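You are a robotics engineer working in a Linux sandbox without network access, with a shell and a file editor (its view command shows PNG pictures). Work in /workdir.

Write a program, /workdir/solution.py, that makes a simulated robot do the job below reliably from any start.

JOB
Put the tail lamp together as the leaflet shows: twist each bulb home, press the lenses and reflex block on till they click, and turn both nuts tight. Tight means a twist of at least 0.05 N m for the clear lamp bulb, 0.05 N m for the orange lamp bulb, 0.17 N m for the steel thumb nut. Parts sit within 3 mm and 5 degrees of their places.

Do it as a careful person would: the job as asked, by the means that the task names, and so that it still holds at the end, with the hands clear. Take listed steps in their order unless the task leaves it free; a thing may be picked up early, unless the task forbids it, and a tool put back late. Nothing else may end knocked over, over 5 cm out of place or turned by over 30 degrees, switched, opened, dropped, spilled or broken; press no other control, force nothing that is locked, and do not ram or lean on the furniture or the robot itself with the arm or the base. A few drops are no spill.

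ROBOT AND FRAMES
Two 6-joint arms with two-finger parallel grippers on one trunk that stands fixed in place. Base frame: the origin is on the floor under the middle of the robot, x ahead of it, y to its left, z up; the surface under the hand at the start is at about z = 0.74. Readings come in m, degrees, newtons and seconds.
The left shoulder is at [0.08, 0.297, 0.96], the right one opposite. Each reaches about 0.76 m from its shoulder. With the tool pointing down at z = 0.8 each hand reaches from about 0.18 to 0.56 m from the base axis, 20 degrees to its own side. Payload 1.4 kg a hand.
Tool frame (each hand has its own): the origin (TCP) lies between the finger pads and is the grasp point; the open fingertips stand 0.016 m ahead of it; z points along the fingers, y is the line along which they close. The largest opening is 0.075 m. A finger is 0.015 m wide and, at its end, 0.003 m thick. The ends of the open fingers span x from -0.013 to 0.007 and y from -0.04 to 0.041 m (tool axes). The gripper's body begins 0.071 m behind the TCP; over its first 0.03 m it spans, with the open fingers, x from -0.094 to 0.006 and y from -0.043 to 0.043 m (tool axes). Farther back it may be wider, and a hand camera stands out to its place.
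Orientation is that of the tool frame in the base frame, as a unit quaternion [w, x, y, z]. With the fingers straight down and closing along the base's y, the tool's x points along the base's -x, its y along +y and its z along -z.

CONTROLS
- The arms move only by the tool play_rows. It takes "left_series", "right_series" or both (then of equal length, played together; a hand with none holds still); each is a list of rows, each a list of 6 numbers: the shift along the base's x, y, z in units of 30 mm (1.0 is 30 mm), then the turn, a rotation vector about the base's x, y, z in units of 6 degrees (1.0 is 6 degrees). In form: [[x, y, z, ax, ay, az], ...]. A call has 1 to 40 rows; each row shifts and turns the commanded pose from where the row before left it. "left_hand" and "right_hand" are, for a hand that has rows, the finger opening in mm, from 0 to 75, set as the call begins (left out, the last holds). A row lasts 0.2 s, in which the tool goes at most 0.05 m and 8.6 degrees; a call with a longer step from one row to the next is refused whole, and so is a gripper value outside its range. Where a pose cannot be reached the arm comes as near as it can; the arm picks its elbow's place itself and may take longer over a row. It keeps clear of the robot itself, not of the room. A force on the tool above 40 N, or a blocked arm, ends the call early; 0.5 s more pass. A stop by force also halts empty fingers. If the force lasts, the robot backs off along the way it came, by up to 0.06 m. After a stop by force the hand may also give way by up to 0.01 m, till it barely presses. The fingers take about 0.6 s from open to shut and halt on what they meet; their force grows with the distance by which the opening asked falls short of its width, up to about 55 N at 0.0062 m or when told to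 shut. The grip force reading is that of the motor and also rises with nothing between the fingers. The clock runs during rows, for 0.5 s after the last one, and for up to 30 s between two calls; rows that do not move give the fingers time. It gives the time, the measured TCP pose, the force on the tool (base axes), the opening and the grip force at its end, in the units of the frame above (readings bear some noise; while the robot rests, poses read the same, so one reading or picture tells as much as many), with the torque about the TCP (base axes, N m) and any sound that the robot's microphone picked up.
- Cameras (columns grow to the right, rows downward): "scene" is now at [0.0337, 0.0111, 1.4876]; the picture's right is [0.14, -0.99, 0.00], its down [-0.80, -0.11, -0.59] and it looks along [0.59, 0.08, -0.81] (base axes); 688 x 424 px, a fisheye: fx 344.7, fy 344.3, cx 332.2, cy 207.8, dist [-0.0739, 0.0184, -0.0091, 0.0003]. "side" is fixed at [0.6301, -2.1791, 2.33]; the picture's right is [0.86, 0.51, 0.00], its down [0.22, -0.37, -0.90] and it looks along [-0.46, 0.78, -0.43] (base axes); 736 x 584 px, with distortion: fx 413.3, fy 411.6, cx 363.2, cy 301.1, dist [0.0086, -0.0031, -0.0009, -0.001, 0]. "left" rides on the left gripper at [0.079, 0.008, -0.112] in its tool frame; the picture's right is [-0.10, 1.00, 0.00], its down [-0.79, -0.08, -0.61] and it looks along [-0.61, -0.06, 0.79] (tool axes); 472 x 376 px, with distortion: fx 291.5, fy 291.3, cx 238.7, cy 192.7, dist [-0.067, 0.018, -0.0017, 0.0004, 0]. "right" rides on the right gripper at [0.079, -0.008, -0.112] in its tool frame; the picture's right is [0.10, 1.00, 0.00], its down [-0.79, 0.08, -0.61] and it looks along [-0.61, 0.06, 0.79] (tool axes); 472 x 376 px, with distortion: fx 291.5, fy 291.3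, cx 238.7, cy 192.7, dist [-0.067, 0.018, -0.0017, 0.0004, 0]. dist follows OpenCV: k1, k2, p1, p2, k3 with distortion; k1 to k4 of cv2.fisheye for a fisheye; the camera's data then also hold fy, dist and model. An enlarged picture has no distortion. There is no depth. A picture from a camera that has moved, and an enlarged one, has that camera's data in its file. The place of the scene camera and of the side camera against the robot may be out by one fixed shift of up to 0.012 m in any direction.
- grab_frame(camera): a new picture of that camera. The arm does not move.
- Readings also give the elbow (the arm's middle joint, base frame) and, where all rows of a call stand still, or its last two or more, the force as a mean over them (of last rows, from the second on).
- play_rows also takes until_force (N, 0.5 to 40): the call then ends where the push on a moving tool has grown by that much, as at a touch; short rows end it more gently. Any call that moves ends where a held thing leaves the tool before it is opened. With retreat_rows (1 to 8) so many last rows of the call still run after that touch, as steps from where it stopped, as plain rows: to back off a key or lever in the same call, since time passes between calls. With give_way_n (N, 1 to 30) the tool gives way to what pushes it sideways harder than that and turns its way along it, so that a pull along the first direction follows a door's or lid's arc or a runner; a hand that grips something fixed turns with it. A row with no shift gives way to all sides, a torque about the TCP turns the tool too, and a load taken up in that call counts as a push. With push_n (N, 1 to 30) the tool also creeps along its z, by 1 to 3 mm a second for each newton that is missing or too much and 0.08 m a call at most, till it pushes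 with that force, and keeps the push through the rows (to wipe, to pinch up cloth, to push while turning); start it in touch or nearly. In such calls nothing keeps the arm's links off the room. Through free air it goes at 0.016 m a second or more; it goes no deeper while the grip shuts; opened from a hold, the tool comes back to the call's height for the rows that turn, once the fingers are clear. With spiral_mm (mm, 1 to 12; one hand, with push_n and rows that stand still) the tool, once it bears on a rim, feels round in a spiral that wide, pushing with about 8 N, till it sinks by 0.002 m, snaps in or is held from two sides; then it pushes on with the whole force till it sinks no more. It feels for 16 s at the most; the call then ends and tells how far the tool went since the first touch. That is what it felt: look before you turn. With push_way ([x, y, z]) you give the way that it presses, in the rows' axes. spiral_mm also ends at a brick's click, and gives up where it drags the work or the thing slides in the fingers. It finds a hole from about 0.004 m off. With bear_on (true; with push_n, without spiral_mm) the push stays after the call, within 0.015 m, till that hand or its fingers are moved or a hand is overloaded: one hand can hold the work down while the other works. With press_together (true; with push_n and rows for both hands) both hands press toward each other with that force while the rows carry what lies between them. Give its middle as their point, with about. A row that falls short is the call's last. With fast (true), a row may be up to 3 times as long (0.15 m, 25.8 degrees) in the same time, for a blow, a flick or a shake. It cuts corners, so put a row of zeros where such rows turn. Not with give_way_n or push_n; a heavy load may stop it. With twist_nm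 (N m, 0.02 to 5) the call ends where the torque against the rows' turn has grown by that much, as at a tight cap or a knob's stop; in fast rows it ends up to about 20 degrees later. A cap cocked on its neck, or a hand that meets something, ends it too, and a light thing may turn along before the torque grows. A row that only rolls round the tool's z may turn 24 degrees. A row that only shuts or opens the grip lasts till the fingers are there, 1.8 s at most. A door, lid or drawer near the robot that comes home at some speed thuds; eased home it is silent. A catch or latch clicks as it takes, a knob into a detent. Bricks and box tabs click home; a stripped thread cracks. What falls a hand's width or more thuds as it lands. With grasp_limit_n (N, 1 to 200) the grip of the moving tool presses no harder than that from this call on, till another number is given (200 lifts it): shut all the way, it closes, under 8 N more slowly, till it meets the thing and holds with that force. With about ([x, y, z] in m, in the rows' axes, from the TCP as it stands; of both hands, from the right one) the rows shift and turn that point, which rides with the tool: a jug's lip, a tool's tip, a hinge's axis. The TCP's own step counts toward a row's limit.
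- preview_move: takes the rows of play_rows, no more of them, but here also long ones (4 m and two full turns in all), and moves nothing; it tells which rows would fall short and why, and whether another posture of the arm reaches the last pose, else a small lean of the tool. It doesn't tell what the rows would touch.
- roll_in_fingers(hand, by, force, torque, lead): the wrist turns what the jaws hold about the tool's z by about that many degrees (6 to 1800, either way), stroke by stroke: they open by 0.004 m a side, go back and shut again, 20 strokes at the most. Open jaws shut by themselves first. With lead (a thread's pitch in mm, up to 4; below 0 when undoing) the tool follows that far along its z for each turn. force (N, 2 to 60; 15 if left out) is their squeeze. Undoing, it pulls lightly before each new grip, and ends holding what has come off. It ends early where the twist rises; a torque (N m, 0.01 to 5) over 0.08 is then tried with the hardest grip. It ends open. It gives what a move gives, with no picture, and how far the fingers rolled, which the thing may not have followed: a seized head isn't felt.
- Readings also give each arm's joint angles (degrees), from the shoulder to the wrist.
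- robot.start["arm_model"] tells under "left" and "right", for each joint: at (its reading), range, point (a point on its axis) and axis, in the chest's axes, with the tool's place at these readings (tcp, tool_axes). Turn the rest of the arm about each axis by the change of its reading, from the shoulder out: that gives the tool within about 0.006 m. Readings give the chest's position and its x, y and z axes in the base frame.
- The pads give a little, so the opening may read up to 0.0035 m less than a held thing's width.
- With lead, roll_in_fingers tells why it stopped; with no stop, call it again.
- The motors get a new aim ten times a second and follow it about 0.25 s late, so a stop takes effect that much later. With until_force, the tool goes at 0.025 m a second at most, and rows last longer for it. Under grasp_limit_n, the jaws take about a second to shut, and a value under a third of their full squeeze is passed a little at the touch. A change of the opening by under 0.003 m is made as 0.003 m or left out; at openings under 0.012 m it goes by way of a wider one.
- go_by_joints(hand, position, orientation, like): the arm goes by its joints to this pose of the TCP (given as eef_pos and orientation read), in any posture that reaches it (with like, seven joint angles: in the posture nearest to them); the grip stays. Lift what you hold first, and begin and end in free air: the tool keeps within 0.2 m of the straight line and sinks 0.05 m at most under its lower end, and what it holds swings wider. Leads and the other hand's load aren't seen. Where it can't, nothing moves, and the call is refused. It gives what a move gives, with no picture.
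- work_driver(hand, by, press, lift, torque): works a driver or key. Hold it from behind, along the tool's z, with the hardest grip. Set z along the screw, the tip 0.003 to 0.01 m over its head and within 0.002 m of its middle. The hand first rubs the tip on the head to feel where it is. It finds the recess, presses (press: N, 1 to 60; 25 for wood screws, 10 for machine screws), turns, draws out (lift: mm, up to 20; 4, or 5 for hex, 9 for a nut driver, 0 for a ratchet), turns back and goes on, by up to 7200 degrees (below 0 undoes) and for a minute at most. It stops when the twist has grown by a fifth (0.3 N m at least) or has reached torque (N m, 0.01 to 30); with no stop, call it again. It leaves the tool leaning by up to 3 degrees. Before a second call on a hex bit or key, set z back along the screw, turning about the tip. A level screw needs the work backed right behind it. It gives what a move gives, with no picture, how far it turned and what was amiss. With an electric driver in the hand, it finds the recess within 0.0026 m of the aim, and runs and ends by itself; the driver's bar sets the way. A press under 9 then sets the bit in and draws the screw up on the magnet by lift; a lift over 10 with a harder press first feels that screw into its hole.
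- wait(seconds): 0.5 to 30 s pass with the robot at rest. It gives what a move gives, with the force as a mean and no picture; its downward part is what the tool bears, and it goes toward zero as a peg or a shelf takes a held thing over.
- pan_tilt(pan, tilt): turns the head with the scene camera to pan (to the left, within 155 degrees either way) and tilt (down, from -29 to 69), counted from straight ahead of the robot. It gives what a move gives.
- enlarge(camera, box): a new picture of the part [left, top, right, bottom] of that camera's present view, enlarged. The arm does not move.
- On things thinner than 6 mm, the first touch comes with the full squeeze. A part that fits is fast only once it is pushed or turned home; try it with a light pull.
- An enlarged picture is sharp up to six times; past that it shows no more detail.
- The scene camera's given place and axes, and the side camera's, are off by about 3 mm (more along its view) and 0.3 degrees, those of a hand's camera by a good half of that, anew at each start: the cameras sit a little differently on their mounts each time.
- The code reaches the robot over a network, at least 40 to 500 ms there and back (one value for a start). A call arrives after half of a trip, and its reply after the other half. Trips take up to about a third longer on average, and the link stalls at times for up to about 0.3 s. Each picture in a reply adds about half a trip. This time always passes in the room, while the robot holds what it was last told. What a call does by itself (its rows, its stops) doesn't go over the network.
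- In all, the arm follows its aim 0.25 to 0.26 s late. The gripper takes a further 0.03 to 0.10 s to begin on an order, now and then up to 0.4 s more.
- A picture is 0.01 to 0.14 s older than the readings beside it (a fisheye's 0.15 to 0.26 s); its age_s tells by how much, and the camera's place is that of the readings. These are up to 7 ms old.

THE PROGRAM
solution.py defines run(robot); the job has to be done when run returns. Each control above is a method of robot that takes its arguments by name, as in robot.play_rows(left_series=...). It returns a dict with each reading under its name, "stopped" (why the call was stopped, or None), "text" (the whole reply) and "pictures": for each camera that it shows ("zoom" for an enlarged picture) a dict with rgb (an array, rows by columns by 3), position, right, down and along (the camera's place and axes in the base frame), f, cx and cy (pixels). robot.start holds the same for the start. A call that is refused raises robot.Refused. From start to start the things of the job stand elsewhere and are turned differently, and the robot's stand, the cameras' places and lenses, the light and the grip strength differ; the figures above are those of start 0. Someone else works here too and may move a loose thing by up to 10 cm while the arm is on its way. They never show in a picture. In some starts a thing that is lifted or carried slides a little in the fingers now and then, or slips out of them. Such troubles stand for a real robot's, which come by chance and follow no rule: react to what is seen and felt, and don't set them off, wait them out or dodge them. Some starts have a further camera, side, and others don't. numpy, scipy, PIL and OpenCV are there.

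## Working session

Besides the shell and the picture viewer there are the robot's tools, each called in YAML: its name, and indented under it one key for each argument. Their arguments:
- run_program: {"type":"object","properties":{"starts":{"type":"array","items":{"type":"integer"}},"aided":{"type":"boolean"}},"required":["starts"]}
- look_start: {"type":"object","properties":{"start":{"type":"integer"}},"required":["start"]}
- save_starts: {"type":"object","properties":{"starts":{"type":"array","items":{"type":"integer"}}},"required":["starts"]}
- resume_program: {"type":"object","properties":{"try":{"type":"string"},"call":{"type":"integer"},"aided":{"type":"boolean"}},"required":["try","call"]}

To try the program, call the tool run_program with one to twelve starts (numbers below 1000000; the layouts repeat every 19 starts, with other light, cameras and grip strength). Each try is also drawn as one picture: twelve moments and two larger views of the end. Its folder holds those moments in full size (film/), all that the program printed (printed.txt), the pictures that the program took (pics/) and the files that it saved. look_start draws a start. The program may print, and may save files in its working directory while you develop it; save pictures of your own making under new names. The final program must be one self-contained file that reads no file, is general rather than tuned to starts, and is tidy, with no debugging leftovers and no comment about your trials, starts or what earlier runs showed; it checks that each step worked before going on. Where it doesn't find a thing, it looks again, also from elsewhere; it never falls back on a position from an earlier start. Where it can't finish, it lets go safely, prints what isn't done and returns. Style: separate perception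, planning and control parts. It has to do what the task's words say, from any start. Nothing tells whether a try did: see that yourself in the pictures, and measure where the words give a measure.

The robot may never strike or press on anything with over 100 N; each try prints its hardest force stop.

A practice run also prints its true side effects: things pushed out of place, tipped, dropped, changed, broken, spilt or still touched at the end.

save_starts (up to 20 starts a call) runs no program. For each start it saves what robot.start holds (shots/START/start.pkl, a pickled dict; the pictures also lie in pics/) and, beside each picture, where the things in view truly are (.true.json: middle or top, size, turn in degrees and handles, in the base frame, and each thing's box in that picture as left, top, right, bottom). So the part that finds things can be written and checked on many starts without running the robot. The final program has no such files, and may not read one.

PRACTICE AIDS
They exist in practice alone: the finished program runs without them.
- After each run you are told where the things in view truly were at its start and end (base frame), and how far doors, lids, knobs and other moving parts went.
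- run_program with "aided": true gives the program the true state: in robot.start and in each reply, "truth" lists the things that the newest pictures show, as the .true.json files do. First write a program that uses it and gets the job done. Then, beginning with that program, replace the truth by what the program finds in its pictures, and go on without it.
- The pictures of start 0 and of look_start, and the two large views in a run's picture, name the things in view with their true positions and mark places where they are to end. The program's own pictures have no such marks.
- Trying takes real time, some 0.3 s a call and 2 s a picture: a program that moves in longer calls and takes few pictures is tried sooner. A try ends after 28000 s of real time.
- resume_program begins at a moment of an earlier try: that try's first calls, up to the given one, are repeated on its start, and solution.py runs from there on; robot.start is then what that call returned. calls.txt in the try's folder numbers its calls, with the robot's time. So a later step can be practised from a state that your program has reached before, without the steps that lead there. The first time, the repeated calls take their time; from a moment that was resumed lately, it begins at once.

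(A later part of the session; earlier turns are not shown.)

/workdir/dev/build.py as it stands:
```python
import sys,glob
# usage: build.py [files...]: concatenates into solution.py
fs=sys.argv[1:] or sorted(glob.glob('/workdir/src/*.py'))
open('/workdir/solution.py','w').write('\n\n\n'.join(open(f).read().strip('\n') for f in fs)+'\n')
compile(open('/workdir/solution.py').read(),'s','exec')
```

```bash
cd /workdir && cat src/h_arm.py src/i_eyes.py
```

```text
# =============================================================================
# Control: the arms
# =============================================================================


class Mishap(Exception):
    """A step that went otherwise than planned."""


class Link:
    """The line to the robot: keeps the newest readings and what has been heard."""

    def __init__(self, robot):
        self.robot, self.readings, self.heard = robot, dict(robot.start), ""

    def call(self, name, **arguments):
        try:
            reply = getattr(self.robot, name)(**arguments)
        except self.robot.Refused as refusal:
            raise Mishap(f"{name} was refused: {refusal}") from refusal
        self.readings.update(reply)
        self.heard += str(reply.get("heard", ""))
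        return reply

    def has_heard(self, sound):
        """Whether there was such a sound since this was last asked."""
        heard, self.heard = sound in self.heard, self.heard.replace(sound, "")
        return heard


class Calibration:
    """Kalman filter for the way from an arm's readings to where its tool truly is.

    Its state: an offset for each joint, the sag of four joints under their load, the place of the
    arm's root, and a rest that holds only near the posture in which it was seen."""

    REST = np.r_[[0.7 * MM] * 3, [0.2 * DEG] * 3]
    PLAY = 0.8 * MM
    MASSES = (1.2, 0.8, 0.4, 0.8)       # at the elbow, the two wrist joints and in the gripper

    def __init__(self, kinematics):
        self.kinematics = kinematics
        self.state = np.r_[np.zeros(6), np.array([0.05, 0.02, 0.35, 0.05]) * DEG, np.zeros(12)]
        self.covariance = np.diag(np.r_[np.array([0.7, 1.0, 1.0, 2.0, 2.0, 2.0]) * DEG,
                                        np.array([0.04, 0.05, 0.3, 0.3]) * DEG,
                                        [6 * MM] * 2, 3 * MM, [0.3 * DEG] * 3, self.REST] ** 2)
        self.seen_at = np.zeros(6)

    def loads(self, joints):
        tool, points, axes = self.kinematics.chain(joints)
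        masses = zip(self.MASSES, (points[2], points[3], points[4], points[5] + 0.07 * tool[:3, 2]), (2, 3, 4, 6))
        moments = sum(mass * (place - points) * (np.arange(6) < count)[:, None] for mass, place, count in masses)
        return np.sum(axes * np.cross(moments, -9.8 * EZ), axis=1)[1:5]

    def offsets(self, joints):
        return self.state[:6] + np.r_[0, self.state[6:10] * self.loads(joints), 0]

    def nearness(self, joints):
        return np.exp(-np.linalg.norm(joints - self.seen_at) / (60 * DEG))

    @property
    def root(self):
        return small_motion(self.state[10:16], self.kinematics.root)

    def true_pose(self, read):
        joints = self.kinematics.solve(read)[0]
        tool = self.root @ self.kinematics.forward(joints + self.offsets(joints))
        return small_motion(self.state[16:] * self.nearness(joints), tool[:3, 3]) @ tool

    def read_pose(self, tool):
        joints = self.kinematics.solve(inverse(self.root) @ tool)[0]
        rest = self.state[16:] * self.nearness(joints - self.offsets(joints))
        joints = self.kinematics.solve(inverse(self.root) @ small_motion(-rest, tool[:3, 3]) @ tool)[0]
        return self.kinematics.forward(joints - self.offsets(joints - self.offsets(joints)))

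    def _sensitivity(self, joints):
        """Moves the filter's rest to this posture; gives the tool's shift and turn for a change of state."""
        keep = np.r_[np.ones(16), np.full(6, 0.97 * self.nearness(joints))]
        self.state = self.state * np.r_[np.ones(16), np.full(6, self.nearness(joints))]
        self.covariance = (self.covariance * np.outer(keep, keep)
                           + np.diag(np.r_[np.zeros(16), self.REST ** 2] * (1 - keep ** 2)))
        self.seen_at = joints
        true = joints + self.offsets(joints)
        jacobian, root = self.kinematics.jacobian(true), np.eye(6)
        root[:3, 3:] = np.cross(np.eye(3), self.kinematics.forward(true)[:3, 3] - self.kinematics.root).T
        return np.hstack([jacobian, jacobian[:, 1:5] * self.loads(joints), root, np.eye(6)])

    def doubt(self, read):
        """Covariance of the true pose about the TCP, after a move."""
        self.covariance[16:19, 16:19] += np.eye(3) * self.PLAY ** 2
        sensitivity = self._sensitivity(self.kinematics.solve(read)[0])
        return sensitivity @ self.covariance @ sensitivity.T

    def learn(self, read, seen, information):
        """Takes in that the tool was seen at this pose."""
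        for final in (False, True):
            sensitivity = self._sensitivity(self.kinematics.solve(read)[0])
            doubt = sensitivity @ self.covariance @ sensitivity.T
            gain = self.covariance @ sensitivity.T @ np.linalg.inv(doubt)
            self.state = self.state + gain @ np.concatenate(difference(seen, self.true_pose(read)))
            if final:
                left = np.linalg.inv(np.linalg.inv(doubt) + information)
                self.covariance = self.covariance - gain @ (doubt - left) @ gain.T


class Arm:
    """One arm: what it reads, where it truly is, and its plain moves."""

    SLACK = np.array([0.25, 0.42, 0.15, 0.12, 0.18, 0.16]) * DEG     # by which friction makes the joints trail
    BACKLASH = np.array([0.15, 0, 0, 0, 0, 0]) * DEG
    STIFFNESS = np.array([80.0, 80, 80, 10, 10, 10])                 # N m a radian

    def __init__(self, link, side):
        self.link, self.side = link, side
        self.kinematics = Kinematics(side)
        self.mirror = self.kinematics.mirror
        self.calibration = Calibration(self.kinematics)
        self.command = self.measured                        # the pose last sent
        self.aim = self.kinematics.solve(self.command)[0]   # the joints that were meant by it
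        self.squeezing = False
        self.held, self.grip = None, None                   # the thing in the fingers, and its pose in tool axes

    def reading(self, name):
        return self.link.readings[f"{self.side}_{name}"]

    @property
    def measured(self):
        w, x, y, z = self.reading("orientation")
        return pose(self.reading("eef_pos"), Rotation.from_quat([x, y, z, w]).as_matrix())

    @property
    def joints(self):
        """The joints by the motors' readings, less the gears' backlash."""
        motors = self.kinematics.solve(self.measured)[0]
        return np.clip(self.aim, motors - self.BACKLASH, motors + self.BACKLASH)

    @property
    def read(self):
        return self.kinematics.forward(self.joints)

    @property
    def tool(self):
        return self.calibration.true_pose(self.read)

    @property
    def opening(self):
        return self.reading("opening")

    @property
    def lag(self):
        """By how much the hand stays behind its aim in a clockwise turn."""
        return difference(self.read, self.kinematics.forward(self.aim))[1][2]

    def solve(self, tools):
        """Joints and their room for true poses."""
        offsets = self.calibration.offsets(np.array([0, 45, 70, 45, 0, 0]) * DEG)
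        return self.kinematics.solve(inverse(self.calibration.root) @ tools, offsets)

    def nearest_joints(self, tool):
        return self.kinematics.within_limits(self.solve(tool)[0], -5 * DEG)

    def forward(self, joints):
        return self.calibration.root @ self.kinematics.forward(joints)

    def screens(self):
        """The parts of the robot that this hand's camera sees."""
        tool = self.tool
        return [Thing("hand", FINGERS[side], tool @ pose(EY * side * self.opening / 2), 1.2 * MM)
                for side in (-1, 1)] + [Thing("hand", PALM, tool, 2 * MM), CHEST]

    def _exerting(self, joints, spot, force):
        """What the soft joints have to be told so that, standing thus, a spot of the tool exerts a force."""
        wrench = np.r_[force, np.cross(self.kinematics.forward(joints)[:3, :3] @ spot, force)]
        return joints + wrench @ self.kinematics.jacobian(joints) / self.STIFFNESS

    def _braced(self, joints):
        """The same for bearing the held thing; only the plate is heavy enough to matter."""
        if self.held and self.held.kind == "plate":
            joints = self._exerting(joints, self.grip[:3, 3], PLATE_WEIGHT * EZ)
        return self.kinematics.within_limits(joints, 0.5 * DEG)

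    def drive(self, aims, opening=None, pause=1, **options):
        """Leads the joints through these readings, a row each. Tells whether a twist ended the move."""
        rows = []
        for aim in aims:
            aim = self.kinematics.within_limits(aim, 0.5 * DEG)
            slack = self.SLACK * np.clip((aim - self.aim) / (0.02 * DEG), -1, 1)
            command = self.kinematics.forward(self._braced(aim) + slack)
            shift, angle = difference(command, self.command)
            count = int(max(np.linalg.norm(shift) / 0.049, np.linalg.norm(angle) / (8.5 * DEG))) + 1
            rows += [(np.r_[shift / 0.03, angle / (6 * DEG)] / count).tolist()] * count
            self.command, self.aim = command, aim
        rows += [[0.0] * 6] * pause
        if opening is not None:
            options[f"{self.side}_hand"] = float(np.clip(opening, 0, WIDEST) / MM)
        for first in range(0, len(rows), 40):
            before = self.opening
            reply = self.link.call("play_rows", **{f"{self.side}_series": rows[first:first + 40]}, **options)
            trouble = reply["stopped"] or ("a pose is out of reach" if aims and "out of reach" in reply["text"] else "")
            if self.held and ("left the tool" in trouble or self.opening < min(before / 2, 8 * MM)):
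                trouble, self.held = f"the {self.held.kind} slipped out of the fingers", None
            if trouble:
                self.command, self.aim = self.measured, self.kinematics.solve(self.measured)[0]
                if "torque grew" in trouble:
                    return True
                raise Mishap(trouble)
        return False

    def detour(self, tool, opening):
        """How far a true pose has to be moved forward to clear the robot's chest, by its readings too."""
        skin = laden_skin(self, opening)
        return max(depth_in_chest(carry(frame, skin)) for frame in (tool, self.calibration.read_pose(tool)))

    def follow(self, tools, trim=False, **options):
        """Leads the tool through true poses; with trim, its present miss is made up for."""
        shift, angle = np.multiply(difference(self.kinematics.forward(self.aim), self.read), trim)
        reads = [turned(shifted(self.calibration.read_pose(tool), shift + EX * self.detour(tool, self.opening)), angle)
                 for tool in tools]
        return self.drive([self.kinematics.solve(read)[0] for read in reads], **options)

    def check_unhindered(self):
        """Makes sure that nothing keeps the hand beside or above its aim."""
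        x, y, z = difference(self.read, self.kinematics.forward(self.aim))[0]
        if np.linalg.norm([x, y, max(z, 0)]) > 18 * MM:
            raise Mishap(f"something is in the {self.side} hand's way")

    def restate(self):
        """Tells the robot the commanded pose outright, since the rows lose track of it in a stop."""
        x, y, z, w = Rotation.from_matrix(self.command[:3, :3]).as_quat().tolist()
        with contextlib.suppress(Mishap):
            self.link.call("go_by_joints", hand=self.side, position=self.command[:3, 3].tolist(),
                           orientation=[w, x, y, z], like=list(self.reading("joint angles")))

    def creep(self, goal, stride=6 * MM):
        """A short, straight and exact move."""
        self.follow(straight(self.tool, goal, stride), trim=True)

    def rise(self, height):
        self.follow(straight(self.tool, shifted(self.tool, EZ * height), 10 * MM), pause=0)

    def set_fingers(self, opening, force=200):
        self.squeezing = opening == 0
        self.drive([], opening, pause=2, grasp_limit_n=force)

    def push(self, tools, spot, forces, pause=1):
        """With the tool stopped at a pose, or led through poses, exerts these forces, a row each, with a spot of it."""
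        self.drive([self._exerting(self.kinematics.solve(self.calibration.read_pose(tool))[0], spot, force)
                    for tool, force in zip(np.broadcast_to(tools, (len(forces), 4, 4)), forces)], pause=pause)
# =============================================================================
# Control: looking
# =============================================================================

FEW_POINTS = 20     # a thing with fewer edge points in sight counts as hidden


def camera_frame(picture):
    left, _, right = np.linalg.svd(np.stack([picture["right"], picture["down"], picture["along"]], axis=1))
    return pose(picture["position"], left @ right)


class Camera:
    """Takes pictures without distortion."""

    def __init__(self, link, name):
        picture = link.readings["pictures"][name]
        self.link, self.name, self.frame = link, name, camera_frame(picture)
        self.size = np.array(picture["rgb"].shape[1::-1])
        self.focal, self.centre = picture["f"], np.array([picture["cx"], picture["cy"]])
        self.fisheye, self.bulge = picture.get("model") == "fisheye", picture.get("dist", [0.0])[0]

    def view(self, frame, point=None, width=None):
        """The whole picture, or a part of it, so many pixels wide, around a point."""
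        corner, size = np.zeros(2), self.size
        if point is not None:
            local = carry(inverse(frame), point)
            slope = np.hypot(*local[:2]) / local[2]
            slope = np.arctan(slope) if self.fisheye else slope
            pixel = self.centre + self.focal * slope * (1 + self.bulge * slope ** 2) * unit(local[:2])
            size = np.minimum(width * (np.ones(2) if self.fisheye else self.size / self.size[0]), self.size)
            corner = np.clip(pixel - size / 2, 0, self.size - size)
        box = np.r_[corner, corner + size].astype(int).tolist()
        return View(self.link.call("enlarge", camera=self.name, box=box)["pictures"]["zoom"], frame)


class Overseer:
    """Keeps track of the things on the table with the scene camera. The arms have to be out of its way."""

    RANGE = np.array([(0.12, -0.85), (1.0, 0.75)])
    COARSE = (300, [(0.52, 0.3), (0.52, -0.3)])
    FINE = (190, [(0.74, 0.54), (0.7, 0.17), (0.7, -0.17), (0.74, -0.54),
                  (0.38, 0.46), (0.38, 0.14), (0.38, -0.14), (0.38, -0.46)])
    GAZES = ((0, 60), (25, 50), (-25, 50))

    def __init__(self, link, bench):
        self.link, self.bench, self.camera = link, bench, Camera(link, "scene")
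        self.gazes = 0

    def view(self, point, width):
        return self.camera.view(self.camera.frame, point, width)

    def _views(self, width, spots):
        return [self.view((x, y, TABLE), width) for x, y in spots]

    def _finder(self, views):
        chart, bench = Chart(views, *self.RANGE), self.bench
        if bench.table is None:
            bench.table = chart.table_outline()
            if bench.table is None:
                raise Mishap("the table is not to be seen")
            bench.leaflet = chart.leaflet_outline(bench.table)
        return Finder(chart, bench.table, bench.leaflet, bench.things)

    def look_anew(self):
        """Turns the head another way, finds out how high the camera truly is, and takes stock."""
        pan, tilt = self.GAZES[self.gazes % len(self.GAZES)]
        self.gazes += 1
        self.link.call("pan_tilt", pan=pan, tilt=tilt)
        self.link.call("wait", seconds=0.5)
        self.camera.frame = camera_frame(self.link.call("grab_frame", camera="scene")["pictures"]["scene"])
        views = self._views(*self.FINE)
        finder = self._finder(views)
        if not self.bench.things:
            self._search(finder)
        if self.bench.things:
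            eye = Leeway(self.bench.things, finder.chart.eye, spread(10 * MM, 0.3 * DEG))
            slides = [sliding(group, 4 * MM, 1 * DEG) for group in self.bench.groups]
            align(finder.chart, self.bench.things, [], [eye, *slides])
            self.camera.frame = inverse(eye.motion) @ self.camera.frame
            for slide in slides:
                slide.apply()
        for view in views:
            view.frame = self.camera.frame
        self._verify(self._finder(views))
        self._search(self._finder(views))

    def take_stock(self):
        """Makes sure of the known things' places, and looks for those that are missing."""
        if self.bench.missing() or self._doubtful(self._finder(self._views(*self.COARSE))):
            finder = self._finder(self._views(*self.FINE))
            self._verify(finder)
            self._search(finder)
        self.bench.hazards.clear()

    def _doubtful(self, finder):
        doubtful = [group[0] for group in self.bench.groups if finder.confirm(group) < SURE]
        for thing in self.bench.things:
            thing.doubt = thing.doubt if thing in doubtful else 1 * MM
        return doubtful

    def _verify(self, finder):
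        for thing in self._doubtful(finder):
            if thing is self.bench.plate:
                self._follow_lamp(finder)
            elif thing in self.bench.parts:
                self.bench.forget(thing)
        finder.known = list(self.bench.things)

    def _follow_lamp(self, finder):
        finder.known = self.bench.loose
        plate = finder.find("plate", "grey", least=0) or self.bench.plate
        moved = [thing.at(plate.frame @ inverse(self.bench.plate.frame) @ thing.frame) for thing in self.bench.lamp]
        if finder.confirm(moved) > SURE:
            for thing, there in zip(self.bench.lamp, moved):
                thing.frame = there.frame

    def _search(self, finder):
        bench = self.bench
        for kind, colour in bench.missing():
            seats = bench.free_holes() if kind == "bulb" else []
            if thing := finder.find(kind, colour, [bench.place_of(seat) for seat in seats]):
                bench.things.append(thing)
                finder.known.append(thing)


class HandEye:
    """Finds out with a hand's camera where the hand is among the things, and how it holds a part."""

    def __init__(self, link, bench, arm):
        self.bench, self.arm, self.camera = bench, arm, Camera(link, arm.side)
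        self.mount = inverse(arm.read) @ self.camera.frame

    def view(self, point=None, width=None):
        return self.camera.view(self.arm.tool @ self.mount, point, width)

    def learn_mount(self):
        """Corrects the camera's place on the hand by the wide open fingers; tells whether they showed well."""
        view, tool = self.view(), self.arm.tool
        fingers = Thing("hand", OPEN_FINGERS, tool)
        leeway = Leeway([fingers], view.eye, spread(2 * MM, 0.2 * DEG))
        support = align(view, [fingers], [], [leeway]).support()
        if support > 0.7:
            self.mount = inverse(tool) @ inverse(leeway.motion) @ view.frame
        return support > 0.85

    def _fit(self, view, focus, freedom, doubt, stray):
        """Fits all that may show, with the hand's pose in some doubt and the focus astray by about so much."""
        arm = self.arm
        groups = sorted((group for group in self.bench.groups
                         if arm.held not in group and (focus in group or any(map(view.may_show, group)))),
                        key=lambda group: focus not in group)
        things = [thing for group in groups for thing in group]
        doubts = [max(group[0].doubt, stray * (focus in group)) for group in groups]
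        leeways = [sliding(group, max(shift, 1 * MM), 1.5 * shift / group[0].shape.radius)
                   for group, shift in zip(groups, doubts)]
        if freedom is not None:
            leeways.insert(0, Leeway([focus], focus.position, freedom))
        leeways.insert(0, Leeway(things, arm.tool[:3, 3], doubt))
        screens = arm.screens() + ([replace(arm.held, frame=arm.tool @ arm.grip, swell=2 * MM)] if arm.held else [])
        return align(view, things, screens, leeways, searches=2), leeways

    def locate(self, focus, freedom=None):
        """Brings the hand's pose and the things' places into agreement with a picture.

        The focus has to show; freedom is a covariance by which it may lie otherwise than its group."""
        arm, view, sought, tries = self.arm, self.view(), self.bench.whole(focus), []
        doubt = arm.calibration.doubt(arm.read)
        for scale, shift, stray in ((2, 1.2, 0), (6, 3, 0), (1, 0.3, 0), (2, 1.2, 5), (16, 7, 7)):
            fit, leeways = self._fit(view, focus, freedom, scale * doubt + spread(shift * MM, 0.1 * shift * DEG),
                                     stray * MM)
            shown = fit.support(sought if fit.sought(sought) > FEW_POINTS else None)
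            merit = fit.support() + 0.3 * shown - 0.004 * (shift + stray)
            tries.append((merit, min(fit.support(), shown), fit, leeways))
            if min(fit.support(), shown + 0.1) > 0.75:
                break
        _, support, fit, (eye, *leeways) = max(tries, key=lambda found: found[0])
        if support < 0.45:
            if focus in self.bench.parts:
                self.bench.forget(focus)
            raise Mishap(f"the {focus.kind} does not show where it should be")
        information = np.linalg.inv(np.linalg.inv(fit.information / 6 + np.eye(6)) + spread(0.3 * MM, 0.2 * DEG))
        arm.calibration.learn(arm.read, inverse(eye.motion) @ arm.tool, information)
        for leeway in reversed(leeways):
            leeway.apply()
        return fit

    def check_surroundings(self, focus=None):
        """Locates the focus, if any, and makes sure that no loose part in view has been moved."""
        fit = self.locate(focus) if focus else self._fit(self.view(), None, None, spread(4 * MM, 0.5 * DEG), 0)[0]
        whole = self.bench.whole(focus)
        if focus and not focus.questioned and fit.sought(whole) > FEW_POINTS and fit.support(whole) < 0.65:
            focus.questioned = True
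            raise Mishap(f"the {focus.kind} may have been moved")
        for part in self.bench.parts:
            if not part.questioned and fit.sought([part]) > 1.5 * FEW_POINTS and fit.support([part]) < 0.2:
                part.questioned = True
                self.bench.hazards.append(part.middle)
                raise Mishap(f"a {part.kind} nearby may have been moved")

    def check_lie(self, thing):
        """Makes sure from close by that a part on the table lies on the side that it was taken to lie on."""
        view, screens = self.view(thing.middle, 130), self.arm.screens()
        screens += [other for other in self.bench.things if other is not thing]
        scores = {}
        for rotation in [thing.frame[:3, :3]] + [rotation for lie in LIES[thing.kind] for rotation in turns_of(*lie)]:
            other = thing.at(resting(thing.shape, rotation, thing.middle))
            leeway = Leeway([other], other.middle, spread(3 * MM, [0, 0, 6 * DEG]))
            scores[other] = align(view, [other], screens, [leeway]).support() + 0.03 * (not scores)
            leeway.apply()
        best = max(scores, key=scores.get)
        if scores[best] > 0.6 and angle_between(best.frame[:3, 2], thing.frame[:3, 2]) > 20 * DEG:
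            thing.frame, thing.doubt = settled(best), 3 * MM
            raise Mishap(f"the {thing.kind} lies otherwise than it seemed to")

    def inspect(self):
        """Measures how the held part sits in the fingers."""
        arm, tool = self.arm, self.arm.tool
        part = arm.held.at(tool @ arm.grip)
        view, tries = self.view(part.middle, 80 + 5 * part.shape.radius / MM), []
        screens = arm.screens() + [thing for thing in self.bench.fitted if thing.kind in ("lens", "block")]
        play = 2.0 if SYMMETRY[part.kind] > 4 else 0.5
        for scale, slid, distrust in ((0.4, 0, 0.0), (1, 0, 0.05), (3, 0, 0.12), (7, 0, 0.2),
                                      (2, 0.2, 0.16), (2, 0.4, 0.18)):
            guess = part.at(shifted(part.frame, -EZ * slid * np.ptp(part.corners[:, 2])))
            leeway = Leeway([guess], carry(tool, PAD), spread(np.array([2, 0.7, 2]) * scale * MM,
                                                              np.array([play, 4, play]) * scale * DEG, tool[:3, :3]))
            fit = align(view, [guess], screens, [leeway])
            if not tries and fit.sought() < 2 * FEW_POINTS:
                return
            tries.append((fit.support() - distrust, leeway.motion @ guess.frame))
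            if tries[-1][0] > 0.76:
                break
        support, frame = max(tries, key=lambda found: found[0])
        if support < 0.42:
            raise Mishap(f"the {part.kind} does not sit in the fingers as it should")
        arm.grip = inverse(tool) @ frame
```

```bash
cd /workdir && python dev/build.py && cp solution.py old/solution_051.py && wc solution.py && grep -n "open(\|truth\|imwrite\|pickle\|print(" solution.py; cat dev/brief; cat dev/sum.sh
```

```text
  2579  15221 128852 solution.py
2450:            print(f"Mishap: {mishap}.")
2579:    print(f"Not done: {undone}." if undone else "The tail lamp is put together.")
#!/bin/bash
# only the unusual events
/workdir/dev/sum.sh $1 | python -c "
import sys,re
for l in sys.stdin:
    if l.startswith(' ') :
        l='|'.join(p for p in l.split('|') if re.search(r'\*\*|F:|miss|drag|\(|s\.\.s|ss|tw.*tw|ppp',p))
    if l.strip(): print(l.strip()[:1500],end=' ' if not l.startswith('END') else '\n')
"
#!/bin/bash
# usage: sum.sh NNN : short summary of runs
for d in /workdir/runs/$1*; do echo "== $(basename $d)"; python - $d <<'P'
import sys,re
out=[];cur=None
for l in open(sys.argv[1]+'/log.txt'):
    w=l.split()
    if len(w)<3 or not w[0].isdigit(): out.append('\n'+l.rstrip()); continue
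    k=w[2]
    if k=='PICK': m=re.search(r'lean (\S+) > (\S+) (\S+)',l); out.append(' |%s %s%s %s>%s%s'%(w[0],w[3][0].upper(),w[5][:3],m[1],m[2],'t' if m[3][0]=='[' else 'k' if 'rack' in m[3] else ''))
    elif k=='_PASS_MOUTH': out.append(' m')
    elif k=='inspect' and l[11:15]=='    ': out.append('.')
    elif k=='_STIR': out.append('s')
    elif k=='TWIST': out.append(' tw')
    elif k=='DRAG': out.append(' |%s drag'%w[0])
    elif k=='stroke': out.append('T' if 'True' in l else '~')
    elif k=='press' and w[3]!='0': out.append('p')
    elif k=='!!' and 'torque' not in l: out.append('(%s %s)'%(w[0] if 'snap' not in l else '',' '.join(w[3:]).replace('[]','').split(';')[0][:40].strip()))
    elif k=='MISHAP': out.append(' **%s %s**'%(w[0],' '.join(w[3:])[:60]))
    elif k=='FORGET': out.append(' F:%s'%w[4][:3])
    elif k in('take_stock','look_anew') and 'missing []' not in l: out.append(' miss'+','.join(re.findall(r"\('(\w+)'",l)))
    elif k=='END': out.append('\nEND %s t=%s undone %d %s'%(w[0],w[1],l.count("'")//2,l[l.rindex('real'):].strip()))
    elif k=='Traceback': out.append('\nTraceback')
s=''.join(out); s=re.sub(r'~{4,}',lambda m:'~%d'%len(m[0]),s); print(s.replace('( snap)','!'))
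P
done
```

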